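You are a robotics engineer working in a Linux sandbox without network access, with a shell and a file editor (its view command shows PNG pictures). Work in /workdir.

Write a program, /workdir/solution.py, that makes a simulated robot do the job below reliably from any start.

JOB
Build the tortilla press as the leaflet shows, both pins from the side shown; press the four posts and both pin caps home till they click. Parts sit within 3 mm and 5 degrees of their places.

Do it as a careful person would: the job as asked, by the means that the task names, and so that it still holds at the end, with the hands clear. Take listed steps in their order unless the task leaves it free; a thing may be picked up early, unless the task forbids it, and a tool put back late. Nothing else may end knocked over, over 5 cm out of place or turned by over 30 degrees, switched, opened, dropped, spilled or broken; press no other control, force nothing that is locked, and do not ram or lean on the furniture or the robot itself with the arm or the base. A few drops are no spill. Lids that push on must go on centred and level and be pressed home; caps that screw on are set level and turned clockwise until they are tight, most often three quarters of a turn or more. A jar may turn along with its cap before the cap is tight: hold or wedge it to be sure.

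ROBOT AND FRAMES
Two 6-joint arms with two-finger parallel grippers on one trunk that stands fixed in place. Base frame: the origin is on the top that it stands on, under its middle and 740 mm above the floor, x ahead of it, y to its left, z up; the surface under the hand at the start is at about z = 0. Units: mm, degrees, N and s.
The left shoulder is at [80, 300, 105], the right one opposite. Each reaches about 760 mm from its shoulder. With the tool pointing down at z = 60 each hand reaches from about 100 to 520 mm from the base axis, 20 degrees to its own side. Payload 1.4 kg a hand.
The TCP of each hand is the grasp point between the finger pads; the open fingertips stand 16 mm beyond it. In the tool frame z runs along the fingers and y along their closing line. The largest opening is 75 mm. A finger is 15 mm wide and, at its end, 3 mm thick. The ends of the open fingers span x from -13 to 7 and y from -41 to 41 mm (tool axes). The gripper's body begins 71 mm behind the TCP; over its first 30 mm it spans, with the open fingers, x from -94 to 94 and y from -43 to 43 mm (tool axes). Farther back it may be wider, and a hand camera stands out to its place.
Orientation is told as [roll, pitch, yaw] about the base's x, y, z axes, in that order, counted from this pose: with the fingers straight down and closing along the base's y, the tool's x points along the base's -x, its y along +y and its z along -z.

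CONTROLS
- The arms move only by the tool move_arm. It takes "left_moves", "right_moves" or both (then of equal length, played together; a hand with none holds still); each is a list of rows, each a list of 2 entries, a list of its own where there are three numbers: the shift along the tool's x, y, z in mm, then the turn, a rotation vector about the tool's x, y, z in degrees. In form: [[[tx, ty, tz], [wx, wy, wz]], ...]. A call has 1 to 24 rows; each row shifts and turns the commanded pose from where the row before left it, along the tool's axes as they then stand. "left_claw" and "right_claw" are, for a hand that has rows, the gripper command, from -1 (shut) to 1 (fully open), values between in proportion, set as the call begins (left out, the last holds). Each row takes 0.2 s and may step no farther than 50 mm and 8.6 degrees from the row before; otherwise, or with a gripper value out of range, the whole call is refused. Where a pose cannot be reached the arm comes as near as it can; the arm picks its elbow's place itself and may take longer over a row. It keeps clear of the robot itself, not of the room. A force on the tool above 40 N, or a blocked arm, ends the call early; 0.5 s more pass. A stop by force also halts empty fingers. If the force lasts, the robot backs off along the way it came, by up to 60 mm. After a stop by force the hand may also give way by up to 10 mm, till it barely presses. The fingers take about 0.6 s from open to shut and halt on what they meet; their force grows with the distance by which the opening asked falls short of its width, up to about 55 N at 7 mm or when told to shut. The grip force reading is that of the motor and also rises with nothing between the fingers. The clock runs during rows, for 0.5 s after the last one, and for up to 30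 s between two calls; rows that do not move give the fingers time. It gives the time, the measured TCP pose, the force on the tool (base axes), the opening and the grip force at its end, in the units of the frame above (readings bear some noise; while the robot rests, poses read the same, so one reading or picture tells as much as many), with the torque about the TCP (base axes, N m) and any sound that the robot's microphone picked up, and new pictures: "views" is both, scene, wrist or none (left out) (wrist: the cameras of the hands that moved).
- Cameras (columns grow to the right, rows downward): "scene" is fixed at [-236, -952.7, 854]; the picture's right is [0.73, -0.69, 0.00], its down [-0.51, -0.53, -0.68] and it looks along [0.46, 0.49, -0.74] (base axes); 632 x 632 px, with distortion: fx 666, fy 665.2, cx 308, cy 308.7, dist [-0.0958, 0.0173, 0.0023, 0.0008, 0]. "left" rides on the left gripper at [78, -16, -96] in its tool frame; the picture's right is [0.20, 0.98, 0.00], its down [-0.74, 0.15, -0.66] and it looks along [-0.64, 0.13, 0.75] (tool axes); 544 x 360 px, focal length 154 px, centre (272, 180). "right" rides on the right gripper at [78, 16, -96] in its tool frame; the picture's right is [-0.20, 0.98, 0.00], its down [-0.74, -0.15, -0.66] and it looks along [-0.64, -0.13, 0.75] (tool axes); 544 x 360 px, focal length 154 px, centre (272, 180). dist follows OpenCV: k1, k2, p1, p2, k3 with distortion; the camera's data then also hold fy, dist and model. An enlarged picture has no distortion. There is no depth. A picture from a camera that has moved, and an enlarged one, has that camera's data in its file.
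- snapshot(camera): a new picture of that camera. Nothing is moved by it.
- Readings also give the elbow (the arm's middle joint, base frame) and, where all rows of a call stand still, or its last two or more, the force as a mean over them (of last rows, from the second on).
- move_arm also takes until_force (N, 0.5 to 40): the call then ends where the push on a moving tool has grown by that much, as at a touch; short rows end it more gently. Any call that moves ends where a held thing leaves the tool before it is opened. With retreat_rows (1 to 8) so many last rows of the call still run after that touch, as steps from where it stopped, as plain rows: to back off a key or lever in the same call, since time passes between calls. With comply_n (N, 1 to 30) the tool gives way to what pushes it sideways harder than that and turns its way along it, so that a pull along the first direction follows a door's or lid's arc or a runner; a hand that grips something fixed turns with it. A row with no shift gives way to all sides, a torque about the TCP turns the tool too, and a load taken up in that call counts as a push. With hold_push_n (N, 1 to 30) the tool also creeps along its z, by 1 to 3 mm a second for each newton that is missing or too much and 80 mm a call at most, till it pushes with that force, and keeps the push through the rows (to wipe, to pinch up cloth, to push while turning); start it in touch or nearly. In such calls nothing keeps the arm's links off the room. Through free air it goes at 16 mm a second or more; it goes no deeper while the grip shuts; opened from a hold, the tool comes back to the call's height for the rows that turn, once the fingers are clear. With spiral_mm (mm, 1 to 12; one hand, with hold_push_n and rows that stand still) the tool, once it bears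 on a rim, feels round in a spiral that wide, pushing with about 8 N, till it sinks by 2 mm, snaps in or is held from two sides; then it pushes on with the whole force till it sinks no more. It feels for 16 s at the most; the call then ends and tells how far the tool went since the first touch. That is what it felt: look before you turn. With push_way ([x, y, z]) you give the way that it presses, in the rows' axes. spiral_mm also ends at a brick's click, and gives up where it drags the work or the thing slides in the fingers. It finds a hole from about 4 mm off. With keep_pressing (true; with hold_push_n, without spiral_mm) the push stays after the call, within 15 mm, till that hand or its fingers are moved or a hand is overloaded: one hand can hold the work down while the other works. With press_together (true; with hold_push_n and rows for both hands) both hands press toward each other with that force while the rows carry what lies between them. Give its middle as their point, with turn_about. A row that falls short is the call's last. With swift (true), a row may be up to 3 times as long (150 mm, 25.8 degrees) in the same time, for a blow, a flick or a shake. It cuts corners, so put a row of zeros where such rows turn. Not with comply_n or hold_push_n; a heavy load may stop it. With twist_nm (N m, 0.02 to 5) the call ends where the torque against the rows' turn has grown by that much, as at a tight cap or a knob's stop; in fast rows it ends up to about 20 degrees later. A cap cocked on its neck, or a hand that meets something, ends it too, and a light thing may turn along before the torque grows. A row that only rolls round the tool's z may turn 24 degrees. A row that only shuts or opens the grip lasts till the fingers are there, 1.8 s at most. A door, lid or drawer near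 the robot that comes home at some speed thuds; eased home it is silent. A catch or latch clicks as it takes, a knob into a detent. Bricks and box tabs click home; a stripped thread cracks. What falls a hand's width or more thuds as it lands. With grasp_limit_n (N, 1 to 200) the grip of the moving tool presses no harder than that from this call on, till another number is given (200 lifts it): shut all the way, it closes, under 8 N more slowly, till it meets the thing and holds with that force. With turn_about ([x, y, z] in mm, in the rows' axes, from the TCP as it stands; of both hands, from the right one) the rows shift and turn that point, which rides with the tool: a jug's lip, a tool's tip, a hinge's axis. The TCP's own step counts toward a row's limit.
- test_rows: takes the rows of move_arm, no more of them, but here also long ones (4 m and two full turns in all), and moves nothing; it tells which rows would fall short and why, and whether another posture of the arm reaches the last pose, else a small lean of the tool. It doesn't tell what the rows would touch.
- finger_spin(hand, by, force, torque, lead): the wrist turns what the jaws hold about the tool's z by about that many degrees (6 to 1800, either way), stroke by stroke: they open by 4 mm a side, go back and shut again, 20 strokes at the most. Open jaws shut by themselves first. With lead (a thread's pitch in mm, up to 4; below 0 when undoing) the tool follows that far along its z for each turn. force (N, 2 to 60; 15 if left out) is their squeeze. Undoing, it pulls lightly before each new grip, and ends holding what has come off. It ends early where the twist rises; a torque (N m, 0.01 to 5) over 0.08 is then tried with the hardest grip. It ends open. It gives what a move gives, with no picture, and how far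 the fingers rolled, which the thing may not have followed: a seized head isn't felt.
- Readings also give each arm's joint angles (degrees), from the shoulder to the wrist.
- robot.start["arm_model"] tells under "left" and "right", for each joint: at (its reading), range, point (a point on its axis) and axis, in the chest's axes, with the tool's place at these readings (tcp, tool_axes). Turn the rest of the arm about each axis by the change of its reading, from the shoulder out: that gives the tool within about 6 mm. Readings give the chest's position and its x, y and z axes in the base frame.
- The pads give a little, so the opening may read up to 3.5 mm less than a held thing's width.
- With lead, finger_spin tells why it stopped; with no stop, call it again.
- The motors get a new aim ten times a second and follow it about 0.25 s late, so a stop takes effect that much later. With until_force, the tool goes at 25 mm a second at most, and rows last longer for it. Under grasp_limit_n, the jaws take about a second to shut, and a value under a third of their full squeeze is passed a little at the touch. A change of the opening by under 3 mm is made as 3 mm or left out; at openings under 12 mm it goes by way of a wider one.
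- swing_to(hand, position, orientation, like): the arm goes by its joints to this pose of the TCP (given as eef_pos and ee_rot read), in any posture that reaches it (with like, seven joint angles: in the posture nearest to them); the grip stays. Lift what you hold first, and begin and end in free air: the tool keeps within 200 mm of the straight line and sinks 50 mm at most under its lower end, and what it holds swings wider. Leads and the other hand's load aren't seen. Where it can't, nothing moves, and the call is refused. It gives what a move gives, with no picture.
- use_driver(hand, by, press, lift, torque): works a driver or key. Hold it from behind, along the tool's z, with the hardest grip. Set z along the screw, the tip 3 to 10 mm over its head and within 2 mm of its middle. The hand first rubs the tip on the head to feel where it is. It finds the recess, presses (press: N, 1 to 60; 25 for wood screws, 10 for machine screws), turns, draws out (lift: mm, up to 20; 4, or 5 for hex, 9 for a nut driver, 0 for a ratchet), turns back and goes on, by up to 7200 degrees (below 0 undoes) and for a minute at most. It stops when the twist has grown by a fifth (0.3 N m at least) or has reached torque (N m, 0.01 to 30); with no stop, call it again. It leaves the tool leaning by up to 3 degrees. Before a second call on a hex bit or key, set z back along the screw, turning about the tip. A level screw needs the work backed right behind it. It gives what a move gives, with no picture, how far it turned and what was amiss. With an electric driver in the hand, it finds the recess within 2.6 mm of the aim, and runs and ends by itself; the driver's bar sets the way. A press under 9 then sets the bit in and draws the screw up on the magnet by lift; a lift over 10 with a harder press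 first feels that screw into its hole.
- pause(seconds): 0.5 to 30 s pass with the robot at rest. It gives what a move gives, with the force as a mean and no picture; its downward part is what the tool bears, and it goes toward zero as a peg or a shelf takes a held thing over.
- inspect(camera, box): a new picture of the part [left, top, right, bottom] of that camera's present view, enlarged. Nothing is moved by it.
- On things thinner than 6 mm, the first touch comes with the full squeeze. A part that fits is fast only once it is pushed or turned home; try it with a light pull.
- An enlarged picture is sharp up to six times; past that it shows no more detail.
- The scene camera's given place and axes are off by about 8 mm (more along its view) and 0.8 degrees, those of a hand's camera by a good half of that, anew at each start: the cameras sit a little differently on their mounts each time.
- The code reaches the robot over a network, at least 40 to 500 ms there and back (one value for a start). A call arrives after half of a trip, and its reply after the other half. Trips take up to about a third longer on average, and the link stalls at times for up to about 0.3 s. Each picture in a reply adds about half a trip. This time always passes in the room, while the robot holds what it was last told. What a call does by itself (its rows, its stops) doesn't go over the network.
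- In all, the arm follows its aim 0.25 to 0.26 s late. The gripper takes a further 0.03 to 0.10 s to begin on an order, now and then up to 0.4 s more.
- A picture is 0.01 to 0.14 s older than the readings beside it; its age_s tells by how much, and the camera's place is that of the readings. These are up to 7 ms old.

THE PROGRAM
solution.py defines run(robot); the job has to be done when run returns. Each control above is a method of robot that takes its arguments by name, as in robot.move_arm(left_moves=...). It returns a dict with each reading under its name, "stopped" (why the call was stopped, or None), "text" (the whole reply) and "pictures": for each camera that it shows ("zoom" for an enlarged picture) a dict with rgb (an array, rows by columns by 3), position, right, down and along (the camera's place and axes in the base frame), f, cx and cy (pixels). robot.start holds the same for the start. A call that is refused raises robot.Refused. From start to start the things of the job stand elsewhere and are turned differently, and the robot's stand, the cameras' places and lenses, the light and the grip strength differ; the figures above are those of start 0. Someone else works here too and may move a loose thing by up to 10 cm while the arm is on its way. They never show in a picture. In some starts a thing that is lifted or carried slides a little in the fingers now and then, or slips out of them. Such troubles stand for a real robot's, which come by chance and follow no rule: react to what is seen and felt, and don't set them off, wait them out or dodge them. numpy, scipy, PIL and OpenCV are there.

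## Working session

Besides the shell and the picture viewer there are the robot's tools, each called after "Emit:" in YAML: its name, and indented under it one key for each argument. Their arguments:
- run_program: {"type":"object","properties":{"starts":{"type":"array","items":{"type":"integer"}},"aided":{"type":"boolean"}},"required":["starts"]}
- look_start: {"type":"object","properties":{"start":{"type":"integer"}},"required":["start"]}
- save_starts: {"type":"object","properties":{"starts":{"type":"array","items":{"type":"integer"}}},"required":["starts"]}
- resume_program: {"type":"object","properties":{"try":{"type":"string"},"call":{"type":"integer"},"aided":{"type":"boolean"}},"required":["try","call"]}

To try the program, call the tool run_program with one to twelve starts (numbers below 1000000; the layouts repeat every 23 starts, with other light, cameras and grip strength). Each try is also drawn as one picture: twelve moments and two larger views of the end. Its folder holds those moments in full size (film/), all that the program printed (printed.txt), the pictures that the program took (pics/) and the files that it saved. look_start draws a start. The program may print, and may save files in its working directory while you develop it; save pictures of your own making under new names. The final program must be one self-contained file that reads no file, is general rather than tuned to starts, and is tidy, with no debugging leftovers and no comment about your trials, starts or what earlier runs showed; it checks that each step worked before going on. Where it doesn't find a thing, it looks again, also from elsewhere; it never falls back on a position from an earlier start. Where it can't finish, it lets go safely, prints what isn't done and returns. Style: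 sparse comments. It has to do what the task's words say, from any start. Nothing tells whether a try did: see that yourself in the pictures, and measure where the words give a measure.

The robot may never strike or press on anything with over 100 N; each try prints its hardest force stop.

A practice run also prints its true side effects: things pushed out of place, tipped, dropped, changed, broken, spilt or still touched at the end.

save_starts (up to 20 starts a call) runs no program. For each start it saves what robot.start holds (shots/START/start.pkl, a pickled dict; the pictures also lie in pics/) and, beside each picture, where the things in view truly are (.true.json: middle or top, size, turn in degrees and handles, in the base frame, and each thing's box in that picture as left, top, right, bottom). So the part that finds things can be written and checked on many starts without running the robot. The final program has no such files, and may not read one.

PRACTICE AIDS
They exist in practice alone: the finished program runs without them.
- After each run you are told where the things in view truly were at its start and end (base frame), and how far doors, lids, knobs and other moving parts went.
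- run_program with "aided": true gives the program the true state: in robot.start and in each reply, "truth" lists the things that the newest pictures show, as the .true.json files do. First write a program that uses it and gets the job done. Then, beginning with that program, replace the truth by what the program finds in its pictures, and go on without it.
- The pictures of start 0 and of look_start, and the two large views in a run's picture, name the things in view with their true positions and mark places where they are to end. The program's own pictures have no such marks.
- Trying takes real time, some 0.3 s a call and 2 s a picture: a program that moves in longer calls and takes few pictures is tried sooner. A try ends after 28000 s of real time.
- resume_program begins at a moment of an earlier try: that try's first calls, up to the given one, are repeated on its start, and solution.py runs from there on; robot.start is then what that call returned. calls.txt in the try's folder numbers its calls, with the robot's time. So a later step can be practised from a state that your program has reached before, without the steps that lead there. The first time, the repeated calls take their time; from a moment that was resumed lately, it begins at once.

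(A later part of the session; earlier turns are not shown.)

```bash
cd /workdir; cat src/f_cell.py
```

```text
class Lost(Trouble):
    def __init__(self, thing):
        super().__init__(f"the {thing.name} is not seen where it was expected")
        self.thing = thing


class Part(Thing):
    """A thing that rests on the table or on its parent, with the doubt about its pose (room axes)."""
    STILL = np.array([1.5, 1.5, 0.2, 0.15, 0.15, 0.6])
    PUT = np.array([2.5, 2.5, 0.3, 0.5, 0.5, 3.0])

    def __init__(self, name, shape, T=None, parent=None):
        super().__init__(name, shape, T)
        self.parent, self.doubt, self.floor, self.built = parent, self.PUT, None, False

    def middle(self):
        C = self.shape.corners()
        return apply(self.T, (C.min(0) + C.max(0)) / 2)

    def corners(self):
        return apply(self.T, self.shape.corners())

    def level(self):
        if self.floor is not None:
            up = self.T[:3, np.abs(self.T[2, :3]).argmax()]
            up, c = up * np.sign(up[2]), self.middle()
            self.T = pose(rot(unit(np.cross(up, Z)) * np.degrees(np.arccos(min(up[2], 1)))), c) @ shift(*-c) @ self.T
            self.T = shift(0, 0, self.floor - self.corners()[:, 2].min()) @ self.T


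class Cell:
    """The robot, what it knows of the table, and how it looks and gets about."""
    IN_HAND = np.array([2.0, 0.4, 2.0, 1.2, 3.0, 1.0])
    PAD = shift(-0.5, 0, 9)

    def __init__(self, robot):
        self.robot, self.things, self.clicks = robot, [], 0
        self.pictures = dict(robot.start["pictures"])
        self.arms = [Arm(self, side) for side in ("left", "right")]
        self.scene = Thing("scene camera", T=camera_pose(self.picture("scene")))
        stand = Shape().solid(beam(0 * Z, 85 * Z, 54)).solid(beam((0, 0, 60), (-180, 0, 720), 27))
        for arm in self.arms:
            foot = arm.chain.foot * (1, 1, 0)
            stand.solid(foot + corners_of((-35, -104, 30), (34, 104, 58)))
        self.stand = Thing("stand", stand, np.eye(4))

    def picture(self, camera):
        if camera not in self.pictures:
            self.pictures[camera] = self.robot.snapshot(camera=camera)["pictures"][camera]
        return self.pictures[camera]

    def other(self, arm):
        return self.arms[self.arms[0] is arm]

    def move(self, **call):
        reply = self.robot.move_arm(**call)
        for arm in self.arms:
            arm.take_readings(reply)
        self.clicks += "click" in reply["text"].lower()
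        return reply

    def carry(self, thing, T, but=()):
        """Gives a thing a new pose and takes along what lies on it."""
        change, thing.T = T @ inv(thing.T), T
        for t in self.things:
            if t.parent is thing and t not in but:
                self.carry(t, change @ t.T, but)

    def screens(self, eye):
        for arm in self.arms:
            arm.dress()
        out = [(self.stand, 3)] + [(t, 0.7) for t in self.things]
        out += [(arm.hand, 0.9 if arm is eye else 3) for arm in self.arms]
        return out + [(arm.limbs, 3) for arm in self.arms if arm is not eye]

    def view(self, eye, picture):
        """eye is an arm, or None for the scene camera."""
        return View(picture, eye.hand if eye else self.scene, eye.mount if eye else np.eye(4), self.screens(eye))

    def enlarge(self, eye, box):
        reply = self.robot.inspect(camera=eye.side if eye else "scene", box=[int(v) for v in box])
        return reply["pictures"]["zoom"]

    def zoom(self, eye, points, margin=10):
        p = self.picture(eye.side if eye else "scene")
        size = np.array(p["rgb"].shape[1::-1])
        C = apply(inv(eye.hand.T @ eye.mount if eye else self.scene.T), points)
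        depth = np.maximum(C[:, 2:], 30)
        xy = C[:, :2] / depth
        xy = xy * (1 + p.get("dist", [0])[0] * np.minimum((xy ** 2).sum(1, keepdims=True), 1))
        lo, hi = (np.clip(p["f"] * v + (p["cx"], p["cy"]), 0, size) for v in ((xy - margin / depth).min(0), (xy + margin / depth).max(0)))
        half = size / 2 * max(1 / 6, *((hi - lo) / size))
        middle = np.clip((lo + hi) / 2, half, size - half)
        return self.view(eye, self.enlarge(eye, [*(middle - half), *(middle + half)]))

    def observe(self, eyes, resting, focus, margin=10):
        """Refines the hands that look, what they hold and the resting things (parents first)."""
        views = [self.zoom(eye, focus, margin + (2 * np.linalg.norm(eye.spread()[:3]) if eye else 20)) for eye in eyes]
        arms = [eye for eye in eyes if eye]
        for thing in resting:
            thing.level()
        everything = self.things + [arm.hand for arm in arms]
        before, results = [t.T for t in everything], []
        for times in (1, 2.5, 5):
            score, worst = self.match(eyes, views, resting, times)
            results.append((score - 0.02 * times, worst, times, [(t.T, t.covariance) for t in everything]))
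            for t, T in zip(everything, before):
                t.T = T
            if score > 0.78:
                break
        score, worst, times, state = max(results, key=lambda r: r[0])
        if score < 0.5:
            raise Lost(worst)
        for t, (T, covariance) in zip(everything, state):
            t.T, t.covariance = T, covariance
        for arm in arms:
            arm.learn()
        for thing in resting:
            thing.doubt = np.minimum(thing.doubt, Part.STILL if thing.floor is not None else 1.5)
        return views

    def glance(self, arm, resting, focus, margin):
        """Where the held thing is on the resting one while the arm bends under load; nothing is learnt."""
        saved = arm.errors, arm.doubt.copy(), resting.T
        arm.loosen(3)
        try:
            self.observe([arm], [resting], focus, margin)
            return inv(resting.T) @ arm.held.T
        finally:
            arm.errors, arm.doubt = saved[:2]
            arm.set_hand(arm.true_pose(arm.q, arm.errors))
            self.carry(resting, saved[2])

    def match(self, eyes, views, resting, times):
        arms = [eye for eye in eyes if eye]
        spreads = {t: (shift(*t.middle()), t.doubt * (times, times, 1, 1, 1, times)) for t in resting}
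        ties = [Tie(t.parent if t.parent in resting else None, t, *spreads[t]) for t in resting]
        for arm in arms:
            spreads[arm] = (arm.hand.T, arm.spread())
            ties.append(Tie(None, arm.hand, *spreads[arm]))
            if arm.held:
                ties.append(Tie(arm.hand, arm.held, arm.hand.T @ self.PAD, self.IN_HAND * times))
        held, root = [arm.held for arm in arms if arm.held], resting[0] if resting else None
        for eye, view in sorted(zip(eyes, views), key=lambda pair: pair[0] is not None) if root else ():
            if eye:
                T = search(view, root, [spreads[root], (eye.hand.T, spreads[eye][1] * (0.8 + 0.4 * times))])
                eye.set_hand(root.T @ inv(T) @ eye.hand.T)
            else:
                self.carry(root, search(view, root, [spreads[root]]))
        if root and resting[1:]:
            was = root.T
            fit([(view, root) for view in views], [root] + held + [arm.hand for arm in arms], [t for t in ties if t.b not in resting[1:]])
            root.T, now = was, root.T
            self.carry(root, now)
        for thing in resting[1:]:
            view = max(views, key=lambda v: len(v.samples(thing)[0]))
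            self.carry(thing, search(view, thing, [(shift(*thing.middle()), spreads[thing][1])], 600))
        for eye, view in zip(eyes, views):
            if eye and eye.held:
                eye.held.T = search(view, eye.held, [(eye.hand.T @ self.PAD, self.IN_HAND * times)], 900)
        sights = [(view, thing) for view in views for thing in resting + held]
        was = [t.T for t in resting]
        quality = fit(sights, resting + held + [arm.hand for arm in arms], ties, 4.0)
        for thing, T in zip(resting, was):
            thing.T, now = T, thing.T
            self.carry(thing, now, resting)
        shares = {}
        for (view, thing), (share, count) in zip(sights, quality):
            key = (view, thing) if thing is root and view.carrier is not self.scene else (None, thing)
            shares[key] = max(shares.get(key, 0), share * min(1, count / 15))
        key = min(shares, key=shares.get)
        return shares[key], key[1]

    def gaps(self, centres, radii, ignore=()):
        """How far each ball is from the table and the things on it."""
        out = centres[:, 2] - radii
        for thing in self.things + [self.stand]:
            if thing not in ignore:
                P = apply(inv(thing.T), centres)
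                for solid in thing.shape.solids:
                    if (((P - solid.centre) ** 2).sum(1) < (solid.radius + radii + 30) ** 2).any():
                        out = np.minimum(out, solid.distance(P) - radii)
        return out

    def room(self, arm, T, gap, ignore=(), q=None):
        """The clearance of each ball of the arm as a multiple of what it should have."""
        q = arm.rough_joints(T) if q is None else q
        centres, radii = arm.balls(T, gap, q)
        needed = np.minimum(1.3 + 0.07 * np.linalg.norm(centres - apply(T, self.PAD[:3, 3]), axis=1), 16)
        needed[:24] = 2.0
        gaps, (shoulder, elbow) = self.gaps(centres, radii, ignore), arm.bones(q)[:2]
        P, axis = centres[:-Arm.LIMB_BALLS] - shoulder, unit(elbow - shoulder)
        own = np.linalg.norm(P - np.outer(np.maximum(P @ axis, 0), axis), axis=1) - radii[:len(P)] - 40
        gaps[:len(P)] = np.minimum(gaps[:len(P)], own)
        return gaps / needed

    @staticmethod
    def spacing(a, b):
        return (np.linalg.norm(a[0][:, None] - b[0], axis=2) - a[1][:, None] - b[1]).min()

    def freedom(self, arm, q, gap):
        T, other = arm.true_pose(q, arm.errors), self.other(arm)
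        free = self.room(arm, T, gap, [arm.held], q)
        free[:24] /= 5
        free = [free.min()]
        mine, theirs = arm.balls(T, gap, q), other.balls(other.hand.T, other.gap, other.q)
        if arm.held:
            P = np.vstack([arm.held.shape.edges[::14, :3], arm.held.shape.corners()])
            load = apply(T @ arm.grip, P), np.zeros(len(P))
            free.append(self.gaps(*load, [arm.held]).min() / 12)
            mine = np.vstack([mine[0], load[0]]), np.concatenate([mine[1], load[1]])
        return min(*free, self.spacing(mine, theirs) / 20)

    def raised(self, arm, q, up, back):
        T = arm.chain.tool(q)
        out = (T[:3, 3] - arm.chain.foot) * (1, 1, 0)
        inward = unit(out) * min(back, max(np.linalg.norm(out) - 230, 0))
        return np.clip(arm.chain.joints(shift(*(up * Z - inward)) @ T), Chain.LOW + (1, 1, 12, 1, 1, 1), Chain.HIGH - 1)

    def route(self, arm, goal, gap):
        """A way by the joints that keeps clear of everything known, or None."""
        ends = [self.freedom(arm, q, gap) for q in (arm.q, goal)]
        best = (0.55, None)
        for up, back in ((0, 0), (30, 0), (65, 15), (60, 110), (110, 60), (120, 200), (190, 130), (200, 300)):
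            path = [arm.q] + [self.raised(arm, q, up, back) for q in (arm.q, goal) if up] + [goal]
            Q = np.vstack([np.linspace(a, b, 2 + int(np.abs((b - a) * (1, 1, 1, 0.5, 0.5, 0.4)).max() / 2.5))[1:] for a, b in zip(path, path[1:])])
            least = 9
            for q in Q[:-1]:
                wanted = min(1.5, *(max(0.8 * e, 0.05) + np.abs(q - p).max() / 25 for e, p in zip(ends, (arm.q, goal))))
                least = min(least, (self.freedom(arm, q, gap) - min(0, *ends)) / wanted)
                if least < best[0]:
                    break
            if least >= 1:
                return path
            best = max(best, (least, path), key=lambda b: b[0])
        return best[1]

    def travel(self, arm, goal, gap=None):
        """Goes to a pose or to joint angles, first sending the other arm away if it is in the way."""
        goal = arm.joints_for(goal) if goal.ndim == 2 else goal
        if arm.chain.slack(goal) < -3:
            raise Trouble(f"the {arm.side} hand cannot reach its aim")
        widest = max(arm.gap, gap or 0)
        path = self.route(arm, goal, widest)
        if path is None:
            raise Trouble(f"the {arm.side} hand finds no free way")
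        if arm.follow(path, gap)["stopped"]:
            raise Trouble(f"the {arm.side} hand was stopped on its way")

    def park(self, arm):
        q = np.array([55.0 * arm.sign, -18, 105, 70, 0, 0])
        if np.abs(q - arm.q).max() > 5:
            self.travel(arm, q)

    def find_fingers(self, arm):
        """Finds where the hand's camera truly sits from the outline of the fingers."""
        camera, sights = Thing(T=np.eye(4)), []
        for gap, half in ((75, 84), (24, 57)):
            if abs(arm.gap - gap) > 3:
                arm.set_gap(gap)
            p = self.picture(arm.side)
            box = [p["cx"] - half, p["cy"] - half / 1.5, p["cx"] + half, p["cy"] + half / 1.5]
            fingers = gripper_shape(arm.gap)
            fingers.solids = []
            sights.append((View(self.enlarge(arm, box), camera, arm.mount), Thing("fingers", fingers, np.eye(4))))
        spread = (arm.mount, np.array([4.5, 4.5, 8, 0.4, 0.4, 0.4]))
        tie, results = Tie(None, camera, *spread), []
        for view, fingers in sights:
            camera.T = np.eye(4)
            camera.T = inv(search(view, fingers, [spread], 3000))
            results.append((min(share for share, _ in fit(sights, [camera], [tie], 8.0)), camera.T))
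        share, T = max(results, key=lambda r: r[0])
        if share > 0.7:
            arm.mount = T @ arm.mount
        return share > 0.7
```

```bash
cd /workdir; cat src/h_plan.py src/i_job.py
```

```text
Grasp = namedtuple("Grasp", "T width opening cost")
Transfer = namedtuple("Transfer", "arm grasp source target")


def grasp(point, closing, approach, width, cost=0.0, spare=13):
    """The tool's pose on a part, with the pads' middle at the point."""
    y, z = unit(closing), unit(approach)
    return Grasp(pose(np.column_stack([np.cross(y, z), y, z]), point) @ inv(Cell.PAD), width, min(width + spare, 75), cost)


def post_grasps(width, height):
    out = []
    for flip in (-1, 1):
        for closing, face, across, depth in ((X, Y, width, 8), (Y, X, 16, width / 2)):
            for angle in np.arange(-180, 180, 7.5):
                back = np.cos(np.radians(angle)) * Z + np.sin(np.radians(angle)) * face
                aside = face * np.clip(2 * back @ face, -1, 1) * max(11.3 - depth, 0)
                out.append(grasp(aside + (height - 11) * Z, flip * closing, -back, across, 0.3 * (across == 16)))
                if 35 < abs(angle) < 145:
                    out.append(grasp(aside + height / 2 * Z, flip * closing, -back, across))
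                if abs(abs(angle) - 90) < 20 or abs(angle) > 130:
                    out += [grasp(aside + z * Z, flip * closing, -back, across, 1.5, 7) for z in (9, height - 8)]
        if height < 66:
            out += [grasp(3.3 * side * Y + height / 2 * Z, flip * Z, -side * Y + lean * X, height, 1.0, 11)
                    for side in (-1, 1) for lean in (-0.3, 0, 0.3)]
    return out


def bar_grasps(middle, z, offsets):
    return [grasp((middle + dx, 0, z), flip * Y, rot(Y * tilt) @ -Z, 30, (dx / 25) ** 2, 16)
            for flip in (-1, 1) for tilt in range(-45, 46, 5) for dx in offsets]


def round_grasps(ends):
    out = [grasp(1.2 * Z, flip * X, rot(X * tilt) @ -Z, 18, spare=11) for flip in (-1, 1) for tilt in range(-55, 56, 5)]
    if ends:
        out += [grasp(3 * Z, flip * Y, -Z, 18, spare=11) for flip in (-1, 1)]
    return out


def spun(T, angles):
    """Poses of a round part that differ only by a turn about its axis."""
    y = T[:3, 1]
    x = unit(np.cross(y, Z)) if abs(y[2]) < 0.9 else T[:3, 0]
    return [pose(np.column_stack([x, y, np.cross(x, y)]), T[:3, 3]) @ pose(rot(Y * a)) for a in angles]


class Station:
    """Equivalent poses of a part, the way the hand comes in (room offsets) and a price on tool poses."""

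    def __init__(self, poses, ways=((0, 0, 40),), cost=0.0, price=None, on=None, ignore=()):
        self.poses, self.ways, self.cost, self.price, self.on = np.array(poses), ways, cost, price, on
        self.ignore = list(ignore)


def tilt_of(tools):
    return np.degrees(np.arccos(np.clip(-tools[..., 2, 2], -1, 1)))


class Planner:
    """Finds the cheapest series of up to three pick-and-place transfers; clearances are checked as needed."""
    EXTREMES = np.array([(78, 0, -96, 18), (-92, 30, -45, 0), (-92, -30, -45, 0), (-44, 0, -180, 40)], float)
    TRANSFER = 7.0

    def __init__(self, cell, part, grasps, stations):
        self.cell, self.part, self.grasps, self.stations = cell, part, grasps, stations
        self.frames = np.array([g.T for g in grasps])
        self.costs = [np.hstack([self.posture_costs(arm, s) for arm in cell.arms]) for s in stations]
        self.checked = set()

    def posture_costs(self, arm, station):
        tools = station.poses[:, None] @ self.frames
        cost = (tilt_of(tools) / 45) ** 2 + station.cost
        for way in [(0, 0, 0), *station.ways]:
            q = arm.rough_joints(shift(*way) @ tools)
            slack = arm.chain.slack(q)
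            extra = (np.maximum(13 - slack, 0) / 6) ** 2 + (np.maximum(75 - q[..., 2], 0) / 30) ** 2
            cost = cost + np.where(slack < 2, np.inf, extra) / (1 + len(station.ways))
        low = (tools[..., 2, :3] @ self.EXTREMES[:, :3].T + tools[..., 2, 3:] - self.EXTREMES[:, 3]).min(-1)
        return np.where((low < 6) | (tilt_of(tools) > 68), np.inf, cost + (station.price(arm, tools) if station.price else 0))

    def check(self, s, k):
        """Adds the cost of tight clearance to a choice; true if that had been done already."""
        v = self.costs[s][:, k].argmin()
        if (s, v, k) in self.checked:
            return True
        self.checked.add((s, v, k))
        station, arm, g = self.stations[s], self.cell.arms[k // len(self.grasps)], self.grasps[k % len(self.grasps)]
        tool = station.poses[v] @ g.T
        ways = [np.zeros(3), *station.ways, np.array(station.ways[0]) / 2]
        room = np.min([self.cell.room(arm, shift(*w) @ tool, g.opening, [self.part] + station.ignore) for w in ways], 0)
        tips, rest = room[:24].min(), room[24:].min()
        self.costs[s][v, k] += np.inf if min(tips, rest) < 0.5 else 6 * max(1.0 - tips, 0) ** 2 + 4 * max(1.5 - rest, 0) ** 2
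        return False

    def solve(self):
        """Station 0 is where the part is and the last one where it has to go."""
        own = np.tile([g.cost + self.TRANSFER for g in self.grasps], 2)
        C = np.array([c.min(0) for c in self.costs])
        for _ in range(6000):
            at, layers = np.where(np.arange(len(C)) == 0, 0, np.inf), []
            for _ in range(3):
                taking = at[:-1, None] + C[:-1]
                putting = taking.min(0) + own + C
                at = putting.min(1)
                layers.append((at[-1], taking, putting))
            depth = int(np.argmin([layer[0] for layer in layers]))
            self.total = layers[depth][0]
            if not np.isfinite(self.total):
                break
            steps, target = [], len(C) - 1
            for _, taking, putting in layers[depth::-1]:
                k = putting[target].argmin()
                steps.insert(0, (taking[:, k].argmin(), k, target))
                target = steps[0][0]
            touched = [(s, k) for a, k, b in steps for s in (a, b)]
            if all([self.check(s, k) for s, k in touched]):
                n = len(self.grasps)
                return [Transfer(self.cell.arms[k // n], self.grasps[k % n], self.chosen(a, k), self.chosen(b, k)) for a, k, b in steps]
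            for s, k in touched:
                C[s, k] = self.costs[s][:, k].min()
        raise Trouble(f"no hand can bring the {self.part.name} to its place")

    def chosen(self, s, k):
        return self.stations[s], self.stations[s].poses[self.costs[s][:, k].argmin()]


POSTS = {"short post": (24, 60, HINGE_X), "tall post": (32, 84, FULCRUM_X)}
HALF_TURN = pose(rot(Z * 180))


class Builder:
    def __init__(self, cell):
        self.cell = cell
        self.base = cell.named("press base")[0]

    def loose(self, name):
        return [t for t in self.cell.named(name) if not t.built]

    def check_grip(self, arm, width):
        if not width - 5 < arm.gap < width + 3:
            raise Lost(arm.held)

    def pick(self, part, step):
        cell, arm, g = self.cell, step.arm, step.grasp
        on_part, planned = inv(part.T) @ step.source[1] @ g.T, part.T
        resting = [part.parent, part] if part.parent else [part]
        cell.park(cell.other(arm))
        cell.travel(arm, shift(0, 0, 40) @ part.T @ on_part, g.opening)
        for height in (22, 22, None):
            aimed = inv(arm.hand.T) @ part.T
            cell.observe([arm], resting, part.corners(), 45 if part.parent else 14)
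            distance, angle = apart(planned @ on_part, part.T @ on_part)
            if distance > 12 or angle > 12:
                raise Trouble(f"the {part.name} has moved")
            distance, angle = apart(aimed @ on_part, inv(arm.hand.T) @ part.T @ on_part)
            if distance < 4 and angle < 3 or height is None:
                break
            arm.settle(shift(0, 0, height) @ part.T @ on_part)
        arm.settle(shift(0, 0, 18) @ part.T @ on_part)
        arm.settle(part.T @ on_part, 8, 2)
        arm.set_gap(0)
        arm.held, arm.grip, arm.width = part, inv(on_part), g.width
        slip = (inv(arm.hand.T) @ part.T @ on_part)[:3, 3]
        arm.grip = shift(slip[0], 0, slip[2]) @ arm.grip
        part.parent = part.floor = None
        self.check_grip(arm, g.width)
        arm.glide(shift(0, 0, 38) @ arm.hand.T)
        self.check_grip(arm, g.width)

    def steer(self, arm, T, pace=12, within=2.5):
        arm.settle(T @ inv(arm.grip), pace, within)
        self.check_grip(arm, arm.width)

    def let_go(self, arm, opening, parent, floor, way=(0, 0, 40)):
        part, arm.held = arm.held, None
        part.parent, part.floor, part.doubt = parent, floor, Part.PUT
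        arm.set_gap(opening)
        arm.glide(shift(*way) @ arm.hand.T, 12)
        part.level()

    def put_down(self, part, step):
        cell, arm, (station, target) = self.cell, step.arm, step.target
        parent = station.on
        spot = inv(parent.T) @ target
        floor = apply(target, part.shape.corners())[:, 2].min()
        cell.travel(arm, shift(0, 0, 40) @ target @ inv(arm.grip))
        self.check_grip(arm, arm.width)
        for height in (8, None):
            focus = np.vstack([part.corners(), apply(parent.T @ spot, part.shape.corners())])
            cell.observe([arm], [parent], focus, 45)
            if height:
                self.steer(arm, shift(0, 0, height) @ parent.T @ spot)
        arm.glide(shift(0, 0, -0.8) @ parent.T @ spot @ inv(arm.grip), 3, touching=True)
        self.let_go(arm, step.grasp.opening, parent, floor)

    def post_stations(self, post):
        height, out = POSTS[post.name][1], []
        for x, y in ((-25, -55), (-25, 0), (-25, 55), (25, -55), (25, 55)):
            for yaw in range(0, 360, 20):
                T = self.base.T @ flat(x, y, yaw, DECK)
                if yaw < 180:
                    out.append(Station([T, T @ HALF_TURN], on=self.base))
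                if x < 0:
                    T = self.base.T @ flat(0, 0.9 * y, yaw, DECK + 8) @ pose(rot(X * 90)) @ shift(0, 0, -height / 2)
                    out.append(Station([T, T @ HALF_TURN], on=self.base))
        return out

    def plan_post(self, post, side):
        width, height, x = POSTS[post.name]
        seat = self.base.T @ shift(x, side * POST_Y, DECK - SOCKET_DEPTH)
        goal = Station([seat, seat @ HALF_TURN], [(0, 0, 45)], price=lambda arm, tools: (tilt_of(tools) / 9) ** 2)
        return Planner(self.cell, post, post_grasps(width, height), [Station([post.T])] + self.post_stations(post) + [goal]).solve()

    def fit_post(self, name, side):
        post = min(self.loose(name), key=lambda t: np.linalg.norm(t.middle() - self.base.middle()))
        for _ in range(5):
            steps = self.plan_post(post, side)
            self.pick(post, steps[0])
            if len(steps) == 1:
                return self.insert_post(post, steps[0])
            self.put_down(post, steps[0])

    def insert_post(self, post, step):
        cell, arm, base = self.cell, step.arm, self.base
        seat = inv(base.T) @ step.target[1]
        cell.travel(arm, base.T @ shift(0, 0, 45) @ seat @ inv(arm.grip))
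        for i in range(4):
            focus = np.vstack([post.corners(), apply(base.T @ seat, (0, 0, 15))])
            cell.observe([arm], [base], focus, 40 if i == 0 else 25)
            print('  post err', twist(inv(base.T @ seat) @ post.T).round(2))
            if i < 3:
                self.steer(arm, base.T @ shift(0, 0, 19) @ seat, within=0.4)
        for z in (12, 6, 0):
            r = arm.glide(base.T @ shift(0, 0, z) @ seat @ inv(arm.grip), 3, touching=True)
            print(z, twist(inv(base.T @ seat) @ post.T).round(2), arm.force, r['stopped'], cell.clicks)
        cell.observe([arm], [base], focus, 25)
        print('  post err', twist(inv(base.T @ seat) @ post.T).round(2))
        for f in (10, 15, 20, 25, 30):
            c = cell.clicks
            r = arm.send([arm.aim] * 5, touching=True, hold_push_n=f, push_way=(-arm.read[2, :3]).tolist())
            print(f, twist(inv(base.T @ seat) @ post.T).round(2), arm.force, r['stopped'], cell.clicks)
            if cell.clicks > c:
                break
        print([l for l in r['text'].split('\n') if not l.startswith(('left_', 'right_', 'chest'))])
        cell.observe([arm], [base], focus, 25)
        print('  post err', twist(inv(base.T @ seat) @ post.T).round(2))
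        self.let_go(arm, step.grasp.opening, base, None)
        post.built = True
```

```bash
cd /workdir; cat dev/hooks.py dev/m2.py dev/b.sh dev/ov.py dev/ps.py dev/sub.py
```

```text
import pickle, time, os, traceback, sys
np.set_printoptions(precision=2, suppress=True, linewidth=200)
LOG = open('log.txt', 'w')
STATE = dict(calls=0, obs=0, t0=time.time())


def log(*a):
    print(f"[{STATE['calls']}]", *a, file=LOG, flush=True)


def _draw(view, things):
    im = np.ascontiguousarray(view.rgb).copy()
    for t in things:
        s = view.samples(t, 5)
        if len(s[0]) < 1: continue
        tr = edge_rows(view, t, s, 0.8)[2]
        for u, w in zip(view.project(apply(t.T, s[0])), tr):
            cv2.circle(im, tuple(int(v) for v in u * 16), 14, (0, 255, 0) if w > .5 else (255, 0, 255), -1, cv2.LINE_AA, 4)
    return im


class Spy:
    def __init__(s, robot):
        s._r = robot; s.start = robot.start; s.Refused = robot.Refused

    def __getattr__(s, n):
        if n.startswith('_'): raise AttributeError(n)
        f = getattr(s._r, n)

        def g(**k):
            STATE['calls'] += 1
            r = f(**k)
            if n == 'move_arm':
                extra = [l for l in r['text'].split('\n') if not l.startswith(('left_', 'right_', 'chest', 't:', 'left joints', 'right joints'))]
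                for h in ('left', 'right'):
                    if h + '_moves' in k:
                        log('   mv', h[0], len(k[h + '_moves']), 't', r['t'], r[h + '_eef_pos'], 'F', r[h + '_force'], 'gap', r[h + '_finger_gap'],
                            {a: np.round(b, 2).tolist() for a, b in k.items() if 'moves' not in a} or '', r['stopped'] or '', extra or '')
            if r.get('truth'): STATE['truth'] = r['truth']
            return r
        return g

    def __getstate__(s): return {}


def _wrap():
    observe, match, zoom, solve, fingers = Cell.observe, Cell.match, Cell.zoom, Planner.solve, Cell.find_fingers
    os.makedirs('obs', exist_ok=True)
    seen = []

    def zoom2(self, *a, **k):
        v = zoom(self, *a, **k); seen.append(v); return v

    def match2(self, *a, **k):
        r = match(self, *a, **k); STATE['m'].append(f'{r[0]:.2f} {r[1].name}'); return r

    def observe2(self, eyes, resting, *a, **k):
        seen.clear(); STATE['m'] = []; STATE['obs'] += 1
        things = resting + [e.held for e in eyes if e and e.held]
        e0 = ([e for e in eyes if e] or [None])[0]
        ref = lambda: e0.hand.T if e0 else np.eye(4)
        was = [inv(ref()) @ t.T for t in things]
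        try:
            return observe(self, eyes, resting, *a, **k)
        finally:
            log('obs', [e.side[0] if e else 's' for e in eyes], STATE['m'], *[f"{t.name}: {twist(inv(w) @ inv(ref()) @ t.T).round(1)}" for t, w in zip(things, was)])
            for i, v in enumerate(seen):
                cv2.imwrite(f"o{STATE['calls']:04d}_{i}.jpg", _draw(v, things)[:, :, ::-1], [1, 88])

    def solve2(self):
        t = time.time(); steps = solve(self)
        log('plan', self.part.name, f'{self.total:.1f} {time.time() - t:.1f}s', *[describe(s) for s in steps])
        return steps

    def fingers2(self, arm):
        m = arm.mount; r = fingers(self, arm); log('fingers', arm.side, r, twist(inv(m) @ arm.mount)); return r

    Cell.observe, Cell.match, Cell.zoom, Planner.solve, Cell.find_fingers = observe2, match2, zoom2, solve2, fingers2


def describe(s):
    a, b = s.source[1] @ s.grasp.T, s.target[1] @ s.grasp.T
    return f"| {s.arm.side[0]} w{s.grasp.width}/{s.grasp.opening} tilt {tilt_of(a) * np.sign(a[2, 0] + 1e-6):.0f}>{tilt_of(b) * np.sign(b[2, 0] + 1e-6):.0f} to {b[:3, 3].round()}"


def from_truth(cell, truth):
    shapes = {'press base': base_shape, 'press lid': lid_shape, 'press lever': lever_shape, 'hinge pin': pin_shape, 'pin cap': cap_shape, 'pin board': board_shape,
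              'post rack': rack_shape, 'gift crate': crate_shape, 'cactus jelly jar': jar_shape, 'tortilla press leaflet': leaflet_shape}
    for t in truth:
        n, (x, y, z), yaw = t['name'], t['centre'], t['yaw']
        if n in POSTS:
            w, h, _ = POSTS[n]
            p = Part(n, post_shape(w, h), flat(x, y, yaw + 270, 8) @ pose(rot(X * 90)) @ shift(0, 0, -h / 2))
        else:
            T = {'hinge pin': flat(x, y, yaw, z) @ shift(0, -38), 'pin cap': flat(x, y, yaw + 180, z)}.get(n, flat(x, y, yaw + 90) @ shift({'press lid': -13, 'press lever': -14.5}.get(n, 0)))
            p = Part(n, shapes[n](), T)
        if 'pin' not in n or 'board' in n: p.floor = 0
        cell.things.append(p)


Cell.named = lambda self, name: [t for t in self.things if t.name == name]


class _P(pickle.Pickler):
    def persistent_id(s, o):
        if isinstance(o, type) and globals().get(o.__name__) is o and o.__module__ == __name__: return o.__name__
        if isinstance(o, Spy) or callable(o) and getattr(o, '__name__', '') in ('<lambda>', 'price'): return 'None'


class _U(pickle.Unpickler):
    def persistent_load(s, n): return globals().get(n)


def checkpoint(name, obj):
    log('checkpoint', name)
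    with open(f'cp_{STATE["calls"]:04d}_{name}.pkl', 'wb') as f: _P(f).dump(obj)


def restore(robot, path):
    import glob
    path = sorted(glob.glob('/workdir/runs/' + path))[-1]
    obj = _U(open(path, 'rb')).load()
    STATE['calls'] = int(os.path.basename(path)[3:7])
    obj[0].cell.robot = Spy(robot)
    return obj


def _points(*names):
    def wrapped(n, f):
        def g(self, *a):
            checkpoint(n, (self, *a))
            return f(self, *a)
        return g
    for n in names: setattr(Builder, n, wrapped(n, getattr(Builder, n)))
def exp(self, post, step):
    cell, arm, base = self.cell, step.arm, self.base
    seat = inv(base.T) @ step.target[1]
    cell.travel(arm, base.T @ shift(0, 0, 45) @ seat @ inv(arm.grip))
    focus = lambda: apply(base.T @ seat, [(0, 0, 15), (0, 0, 60)])
    err = lambda T: twist(T @ inv(seat) @ shift(*seat[:3,3]) ).round(1) - np.r_[seat[:3,3],0,0,0]
    def err(T): return np.r_[T[:3,3]-seat[:3,3], rotvec(T[:3,:3]@seat[:3,:3].T)].round(1)
    cell.observe([arm], [base], focus(), 70)
    for rad, off in [(0, (0, 0)), (0, (0, 0)), (0, (0, 0)), (2, (0, 0)), (2, (2, 0)), (2, (0, 2)), (2, (-2, -2)), (2, (2, -2)), (3, (-2, 2)), (3, (0, -3)), (3, (3, 0))]:
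        self.steer(arm, base.T @ shift(*off, 20) @ seat)
        cell.observe([arm], [base], focus(), 70)
        e0 = err(inv(base.T) @ post.T)
        r = arm.wiggle(base.T @ shift(*off, 17) @ seat @ inv(arm.grip), -10 * Z, (rad * X, rad * Y), 18 if rad else 6)
        print(rad, off, e0, 'read', err(inv(base.T) @ post.T)[:3], arm.force, r['stopped'], 'seen', err(cell.glance(arm, base, focus(), 70)))
        arm.glide(shift(0, 0, 22) @ arm.hand.T, 6)


def run(robot):
    Builder.insert_post = exp
    _wrap(); _points('insert_post')
    cell = Cell(Spy(robot))
    from_truth(cell, robot.start['truth'])
    for arm in cell.arms: cell.find_fingers(arm)
    b = Builder(cell)
    b.fit_post('short post', 1)
#!/bin/sh
cd /workdir; cat src/*.py dev/hooks.py dev/$1.py > solution.py; python3 -m py_compile solution.py; rm -rf __pycache__
import sys,glob,cv2,numpy as np
d=sorted(glob.glob('/workdir/runs/'+sys.argv[1]+'*'))[-1]
lo,hi=(int(sys.argv[2]),int(sys.argv[3])) if len(sys.argv)>3 else (0,9999)
cols=int(sys.argv[4]) if len(sys.argv)>4 else 3
F=[f for f in sorted(glob.glob(d+'/o[0-9]*.jpg')) if lo<=int(f[-10:-6])<=hi]
W=min(544,1632//cols); H=W*360//544
o=np.zeros((H*-(-len(F)//cols),W*min(cols,len(F)),3),np.uint8)
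for k,f in enumerate(F):
    im=cv2.imread(f); s=min(W/im.shape[1],H/im.shape[0]); im=cv2.resize(im,None,fx=s,fy=s,interpolation=cv2.INTER_AREA)[:H,:W]
    cv2.putText(im,f[-10:-4],(3,14),0,.5,(0,255,255),1)
    o[k//cols*H:k//cols*H+im.shape[0],k%cols*W:k%cols*W+im.shape[1]]=im
cv2.imwrite('/workdir/dev/o.jpg',o,[1,90]); print(d,len(F))
import sys,glob,cv2,numpy as np
d=sorted(glob.glob('/workdir/runs/'+sys.argv[1]+'*'))[-1]
F=sorted(glob.glob(d+'/pics/*.png'),key=lambda f:int(f.split('/')[-1].split('_')[0]))
F=eval('F['+sys.argv[2]+']')
x0,y0,x1,y1,k=map(int,sys.argv[3:8]) if len(sys.argv)>3 else (0,0,544,360,1)
ims=[cv2.resize(cv2.imread(f)[y0:y1,x0:x1],None,fx=k,fy=k,interpolation=cv2.INTER_CUBIC) for f in F]
H=max(i.shape[0] for i in ims); W=max(i.shape[1] for i in ims); cols=max(1,min(len(ims),1700//W))
o=np.zeros((H*-(-len(ims)//cols),W*cols,3),np.uint8)
for j,i in enumerate(ims): o[j//cols*H:j//cols*H+i.shape[0],j%cols*W:j%cols*W+i.shape[1]]=i
cv2.imwrite('/workdir/dev/o.jpg',o,[1,92])
def sub(f,a,b):
    f='/workdir/'+f
    s=open(f).read(); assert s.count(a)==1,(f,a,s.count(a)); open(f,'w').write(s.replace(a,b))
```

View /workdir/start0/pics/000_scene.png

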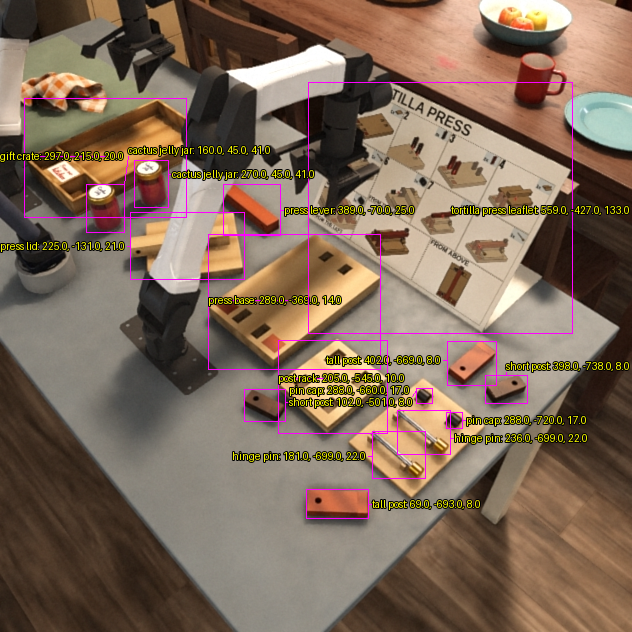

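```bash
cd /workdir; ls runs/015_start13 | head -80; tail -60 runs/015_start13/log.txt | cut -c1-220; cat runs/015_start13/printed.txt | cut -c1-250 | head -60
```

```text
calls.txt
cp_0044_insert_post.pkl
film
film.png
log.txt
o0009_0.jpg
o0011_0.jpg
o0017_0.jpg
o0019_0.jpg
o0025_0.jpg
o0031_0.jpg
o0033_0.jpg
o0039_0.jpg
o0047_0.jpg
o0049_0.jpg
o0051_0.jpg
o0054_0.jpg
o0056_0.jpg
o0059_0.jpg
o0061_0.jpg
o0064_0.jpg
o0066_0.jpg
o0070_0.jpg
o0072_0.jpg
o0076_0.jpg
o0078_0.jpg
o0081_0.jpg
o0083_0.jpg
o0086_0.jpg
o0088_0.jpg
o0091_0.jpg
o0093_0.jpg
o0096_0.jpg
o0098_0.jpg
o0101_0.jpg
o0103_0.jpg
obs
pics
printed.txt
solution.py
[45]    mv l 24 t 81.0 [358.2, 95.6, 118.1] F [2.8, -1.2, 0.1] gap 23.2   
[46]    mv l 9 t 83.6 [440.7, 96.7, 118.5] F [-0.6, 0.6, -1.0] gap 23.2   
[47] obs ['l'] ['0.90 short post'] press base: [ 0.1 -0.6 -1.4  0.  -0.1 -0.1] short post: [ 0.1  1.8 -1.4 -0.2 -0.1 -0.1]
[48]    mv l 4 t 85.9 [439.8, 92.9, 93.6] F [1.5, 0.1, 1.6] gap 23.2   
[49] obs ['l'] ['0.88 short post'] press base: [-1.2 -1.2  0.   0.   0.1 -0.1] short post: [-0.4  0.2 -0.8 -0.3  0.3 -0.1]
[50]    mv l 6 t 88.6 [439.0, 91.2, 87.1] F [3.2, 0.9, 8.9] gap 23.2   
[51] obs ['l'] ['0.94 short post'] press base: [-0.2  0.  -0.8  0.1 -0.1 -0.1] short post: [-0.1 -0.3 -0.5 -0.6  0.1  0. ]
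[52]    mv l 7 t 91.5 [439.4, 91.2, 107.1] F [-1.9, -0.8, -1.4] gap 23.2   
[53]    mv l 3 t 92.9 [438.1, 91.7, 95.8] F [1.8, 0.4, 1.0] gap 23.2   
[54] obs ['l'] ['0.92 short post'] press base: [ 0.1 -0.  -0.4  0.1 -0.1 -0.1] short post: [ 0.3  0.3 -0.1  0.2 -0.4 -0.1]
[55]    mv l 6 t 95.6 [439.5, 92.1, 83.3] F [1.8, -0.3, 1.9] gap 23.2   
[56] obs ['l'] ['0.91 short post'] press base: [-0.1 -0.3  0.1 -0.1 -0.1 -0.1] short post: [-0.  -0.2 -0.1 -0.3 -0.   0. ]
[57]    mv l 6 t 98.3 [439.0, 91.8, 103.8] F [0.6, 0.8, -0.8] gap 23.2   
[58]    mv l 3 t 99.7 [439.6, 92.6, 96.7] F [1.5, -0.8, 1.2] gap 23.2   
[59] obs ['l'] ['0.94 short post'] press base: [ 0.8  0.6  0.   0.  -0.1  0. ] short post: [-0.   0.6 -0.4  0.3 -0.   0. ]
[60]    mv l 6 t 102.4 [439.9, 93.1, 84.5] F [1.7, -0.4, 1.6] gap 23.2   
[61] obs ['l'] ['0.93 short post'] press base: [-0.4 -0.2  0.  -0.   0.   0. ] short post: [ 0.  -0.7  0.1 -0.7 -0.  -0. ]
[62]    mv l 6 t 105.0 [440.7, 93.4, 105.4] F [-1.7, 0.1, -1.0] gap 23.2   
[63]    mv l 3 t 106.4 [439.0, 92.8, 96.9] F [1.2, 0.1, 0.5] gap 23.2   
[64] obs ['l'] ['0.92 short post'] press base: [-1.  -1.1  0.1 -0.1  0.  -0.1] short post: [-0.2  0.7  0.1  0.7  0.2  0.1]
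[65]    mv l 18 t 111.5 [439.5, 92.7, 84.0] F [3.0, -1.1, 0.3] gap 23.2   
[66] obs ['l'] ['0.92 short post'] press base: [ 0.4  0.7 -0.1  0.1 -0.   0. ] short post: [ 0.2 -0.6 -0.1 -0.6 -0.1  0. ]
[67]    mv l 6 t 114.2 [440.3, 92.5, 106.0] F [-2.5, 1.3, -3.2] gap 23.2   
[68]    mv l 3 t 115.6 [440.1, 91.9, 98.5] F [0.1, 1.2, 2.8] gap 23.2   
[69]    mv l 1 t 116.6 [440.5, 91.1, 97.5] F [0.2, 0.5, 0.4] gap 23.2   
[70] obs ['l'] ['0.94 short post'] press base: [ 0.3 -0.2 -0.7  0.  -0.  -0.1] short post: [ 0.2  0.4 -0.2  0.4 -0.3  0.1]
[71]    mv l 18 t 121.7 [440.9, 90.1, 86.9] F [3.2, 0.1, 8.0] gap 23.2   
[72] obs ['l'] ['0.96 short post'] press base: [-0.4  0.2 -0.3  0.   0.  -0.1] short post: [ 0.  -0.6  0.2 -0.6 -0.   0.1]
[73]    mv l 7 t 124.6 [439.8, 89.1, 109.3] F [1.5, 0.9, -0.6] gap 23.2   
[74]    mv l 3 t 126.0 [437.8, 92.4, 94.8] F [4.4, -1.4, 1.0] gap 23.2   
[75]    mv l 1 t 127.0 [439.2, 93.2, 94.4] F [-0.3, 0.6, -0.7] gap 23.2   
[76] obs ['l'] ['0.94 short post'] press base: [ 1.3  1.5  0.1  0.1 -0.2  0.2] short post: [-0.1  0.6  0.1  0.7  0.  -0. ]
[77]    mv l 18 t 132.1 [441.5, 94.5, 86.6] F [-3.4, 1.3, 4.5] gap 23.2   
[78] obs ['l'] ['0.95 short post'] press base: [-1.6 -1.7 -0.9 -0.1  0.2 -0.2] short post: [ 0.  -0.4 -0.  -0.5 -0.   0.1]
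[79]    mv l 6 t 134.8 [441.8, 95.0, 107.3] F [-1.7, 0.6, -2.3] gap 23.2   
[80]    mv l 3 t 136.2 [437.8, 91.3, 97.3] F [2.8, -1.1, 0.0] gap 23.2   
[81] obs ['l'] ['0.94 short post'] press base: [-1.1 -1.9  0.1 -0.1  0.1 -0.1] short post: [-0.1  0.4  0.1  0.6  0.1  0. ]
[82]    mv l 18 t 141.3 [437.0, 88.6, 87.0] F [-4.0, 2.3, 5.7] gap 23.2   
[83] obs ['l'] ['0.95 short post'] press base: [-0.6  0.  -0.9  0.   0.1 -0. ] short post: [-0.3 -0.4 -0.3 -0.6  0.3  0. ]
[84]    mv l 7 t 144.3 [437.5, 87.5, 108.1] F [-0.5, 1.2, -2.6] gap 23.2   
[85]    mv l 3 t 145.8 [441.5, 89.2, 97.2] F [-2.8, 1.5, 0.3] gap 23.2   
[86] obs ['l'] ['0.94 short post'] press base: [ 0.6  1.4 -0.1  0.1 -0.   0.2] short post: [ 0.4 -0.1  0.2  0.  -0.4  0.1]
[87]    mv l 18 t 150.9 [441.3, 88.4, 87.1] F [2.4, 0.0, 8.2] gap 23.2   
[88] obs ['l'] ['0.97 press base'] press base: [-1.  -1.3 -0.6 -0.1 -0.  -0.3] short post: [ 0.  -0.2  0.  -0.2 -0.   0. ]
[89]    mv l 7 t 153.8 [441.6, 87.3, 109.5] F [0.6, -0.3, -0.4] gap 23.2   
[90]    mv l 3 t 155.2 [437.3, 93.2, 95.1] F [4.4, -2.7, 1.0] gap 23.2   
[91] obs ['l'] ['0.93 short post'] press base: [ 0.8  0.2  0.   0.  -0.2  0. ] short post: [-0.2  0.7  0.   0.8  0.1 -0. ]
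[92]    mv l 18 t 160.2 [440.9, 93.8, 84.1] F [-4.2, 0.8, -2.0] gap 23.2   
[93] obs ['l'] ['0.94 short post'] press base: [-0.4 -0.2 -0.4 -0.1  0.2 -0.1] short post: [ 0.2 -0.5  0.1 -0.6 -0.2  0.1]
[94]    mv l 6 t 162.9 [442.5, 92.3, 107.3] F [-4.0, 1.4, -0.8] gap 23.2   
[95]    mv l 3 t 164.3 [440.5, 89.2, 98.2] F [0.2, 0.2, 1.0] gap 23.2   
[96] obs ['l'] ['0.94 short post'] press base: [-1.3 -1.8 -0.4 -0.1  0.1 -0.2] short post: [-0.1  0.5 -0.2  0.5  0.   0. ]
[97]    mv l 18 t 169.3 [440.1, 87.6, 87.0] F [-5.0, 3.1, 2.9] gap 23.2   
[98] obs ['l'] ['0.96 short post'] press base: [-0.2  0.8 -0.7  0.1 -0.  -0.2] short post: [ 0.1 -0.8  0.1 -0.9 -0.1  0.1]
[99]    mv l 7 t 172.2 [441.4, 87.0, 108.6] F [3.7, -1.0, 0.2] gap 23.2   
[100]    mv l 3 t 173.6 [442.8, 89.4, 97.0] F [-1.2, -0.6, 1.1] gap 23.2   
[101] obs ['l'] ['0.94 short post'] press base: [ 0.8  0.5  0.2 -0.  -0.   0.2] short post: [-0.1 -0.3 -0.2 -0.4  0.2  0. ]
[102]    mv l 18 t 178.7 [444.6, 91.0, 86.9] F [-3.4, 0.6, 3.7] gap 23.2   
[103] obs ['l'] ['0.95 short post'] press base: [-0.3  0.5 -0.8  0.  -0.  -0.3] short post: [ 0.1  0.5  0.1  0.6 -0.1 -0. ]
[104]    mv l 7 t 181.6 [445.4, 90.4, 105.9] F [0.0, -0.9, -1.6] gap 23.2   
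0 (0, 0) [-0.2  0.  18.7 -0.6  0.4 -0.1] read [-0.7 -1.9 12.2] [3.2 0.9 8.9] None seen [-0.6 -2.  12.4 -1.4  0.3 -0.2]
0 (0, 0) [-1.4 -0.4 20.5 -0.2 -0.1 -0.4] read [-0.3  0.2  8. ] [ 1.8 -0.3  1.9] None seen [-0.3  0.4  7.7 -0.2  0.1  0. ]
0 (0, 0) [-1.2  0.4 20.7  0.1  0.3 -0.1] read [-0.7  0.9  8.5] [ 1.7 -0.4  1.6] None seen [-0.3  0.4  8.6 -0.5  0.   0. ]
2 (0, 0) [-0.8  2.1 21.   0.6  0.2  0. ] read [-0.1  1.7  8.1] [ 3.  -1.1  0.3] None seen [-0.3  0.4  8.  -0.3 -0.1  0.1]
2 (2, 0) [ 1.  -0.  21.9  0.1 -0.4  0. ] read [ 0.8 -1.2 11.2] [3.2 0.1 8. ] None seen [ 1.2 -1.9 11.8 -0.6  0.   0.1]
2 (0, 2) [-2.2  0.5 18.5  0.5  0.4 -0. ] read [ 1.   1.3 10.6] [-3.4  1.3  4.5] None seen [ 2.5  2.8 12.  -0.4 -0.6  0.3]
2 (-2, -2) [-1.9  0.8 21.6  0.7 -0.1 -0.1] read [-2.5 -2.6 11.2] [-4.   2.3  5.7] None seen [-2.2 -2.9 11.8 -0.5 -0.1 -0.1]
2 (2, -2) [ 1.7 -3.8 21.3 -0.  -0.5  0. ] read [ 0.8 -4.7 11.2] [2.4 0.  8.2] None seen [ 1.7 -3.1 11.8 -0.3  0.1  0.3]
3 (-2, 2) [-4.2  0.6 18.9  0.5  0.6  0.2] read [0.4 0.4 7.8] [-4.2  0.8 -2. ] None seen [ 0.9  0.3  8.7 -0.7 -0.7  0.1]
3 (0, -3) [ 1.1 -1.7 22.6  0.3 -0.3 -0.2] read [ 0.7 -4.  11.3] [-5.   3.1  2.9] None seen [ 1.  -5.2 11.9 -1.3 -0.4  0.5]
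3 (3, 0) [ 2.1 -3.4 21.  -0.7  0.3  0.3] read [ 5.  -1.4 10.9] [-3.4  0.6  3.7] None seen [ 5.3 -0.9 11.8  0.2 -0.8  0.4]
```

```bash
cd /workdir; python3 - <<'E'
import cv2,numpy as np
F=['0070','0072','0083','0103']
ims=[cv2.resize(cv2.imread(f'runs/015_start13/o{f}_0.jpg'),None,fx=1.5,fy=1.5,interpolation=cv2.INTER_CUBIC) for f in F]
cv2.imwrite('dev/o.jpg',np.vstack([np.hstack(ims[:2]),np.hstack(ims[2:])]),[1,92])
E
cat shots/0/pics/000_scene.true.json | python3 -c "
import json,sys
d=json.load(sys.stdin)
for t in (d if isinstance(d,list) else d.get('things',d)): print(t)
" | cut -c1-330
```

```text
{'name': 'press base', 'centre': [289.0, -369.0, 14.0], 'size': [164.0, 260.0, 27.0], 'yaw': -88.0, 'tilt': 0, 'foot_top_z': [0.0, 27.0], 'box': [208, 234, 380, 369]}
{'name': 'press lid', 'centre': [225.0, -131.0, 21.0], 'size': [160.0, 199.0, 42.0], 'yaw': 58.0, 'tilt': 0, 'foot_top_z': [0.0, 42.0], 'box': [130, 212, 244, 279]}
{'name': 'press lever', 'centre': [389.0, -70.0, 25.0], 'size': [30.0, 261.0, 49.0], 'yaw': -2.0, 'tilt': 0, 'foot_top_z': [0.0, 49.0], 'box': [223, 184, 280, 235]}
{'name': 'hinge pin', 'centre': [181.0, -699.0, 22.0], 'size': [18.0, 18.0, 92.0], 'yaw': 0.0, 'tilt': 90, 'foot_top_z': [12.0, 32.0], 'box': [372, 431, 425, 478]}
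{'name': 'hinge pin', 'centre': [236.0, -699.0, 22.0], 'size': [18.0, 18.0, 92.0], 'yaw': 0.0, 'tilt': 90, 'foot_top_z': [12.0, 32.0], 'box': [397, 410, 450, 454]}
{'name': 'short post', 'centre': [398.0, -738.0, 8.0], 'size': [16.0, 24.0, 60.0], 'yaw': 159.0, 'tilt': 90, 'foot_top_z': [0.0, 16.0], 'box': [485, 375, 527, 403]}
{'name': 'short post', 'centre': [102.0, -501.0, 8.0], 'size': [16.0, 24.0, 60.0], 'yaw': -73.0, 'tilt': 90, 'foot_top_z': [0.0, 16.0], 'box': [244, 389, 285, 421]}
{'name': 'tall post', 'centre': [69.0, -693.0, 8.0], 'size': [16.0, 32.0, 84.0], 'yaw': -45.0, 'tilt': 90, 'foot_top_z': [0.0, 16.0], 'box': [306, 489, 368, 518]}
{'name': 'tall post', 'centre': [402.0, -669.0, 8.0], 'size': [16.0, 32.0, 84.0], 'yaw': -1.0, 'tilt': 90, 'foot_top_z': [0.0, 16.0], 'box': [447, 341, 496, 385]}
{'name': 'pin cap', 'centre': [288.0, -660.0, 17.0], 'size': [18.0, 18.0, 18.0], 'yaw': -180.0, 'tilt': 90, 'foot_top_z': [6.0, 27.0], 'box': [416, 388, 432, 403]}
{'name': 'pin cap', 'centre': [288.0, -720.0, 17.0], 'size': [18.0, 18.0, 18.0], 'yaw': -180.0, 'tilt': 90, 'foot_top_z': [6.0, 27.0], 'box': [446, 412, 462, 428]}
{'name': 'gift crate', 'centre': [297.0, 215.0, 20.0], 'size': [208.0, 347.0, 40.0], 'yaw': -90.0, 'tilt': 0, 'foot_top_z': [0.0, 40.0], 'box': [24, 98, 186, 217]}
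{'name': 'tortilla press leaflet', 'centre': [559.0, -427.0, 133.0], 'size': [420.0, 193.0, 265.0], 'yaw': -89.0, 'tilt': 0, 'foot_top_z': [0.0, 265.0], 'box': [308, 82, 572, 333]}
{'name': 'cactus jelly jar', 'centre': [270.0, 45.0, 41.0], 'size': [56.0, 56.0, 82.0], 'yaw': -90.0, 'tilt': 0, 'foot_top_z': [0.0, 82.0], 'box': [134, 160, 168, 207]}
{'name': 'post rack', 'centre': [205.0, -545.0, 10.0], 'size': [110.0, 130.0, 20.0], 'yaw': -90.0, 'tilt': 0, 'foot_top_z': [0.0, 20.0], 'box': [278, 340, 387, 433]}
{'name': 'cactus jelly jar', 'centre': [160.0, 45.0, 41.0], 'size': [56.0, 56.0, 82.0], 'yaw': -90.0, 'tilt': 0, 'foot_top_z': [0.0, 82.0], 'box': [86, 184, 124, 232]}
```

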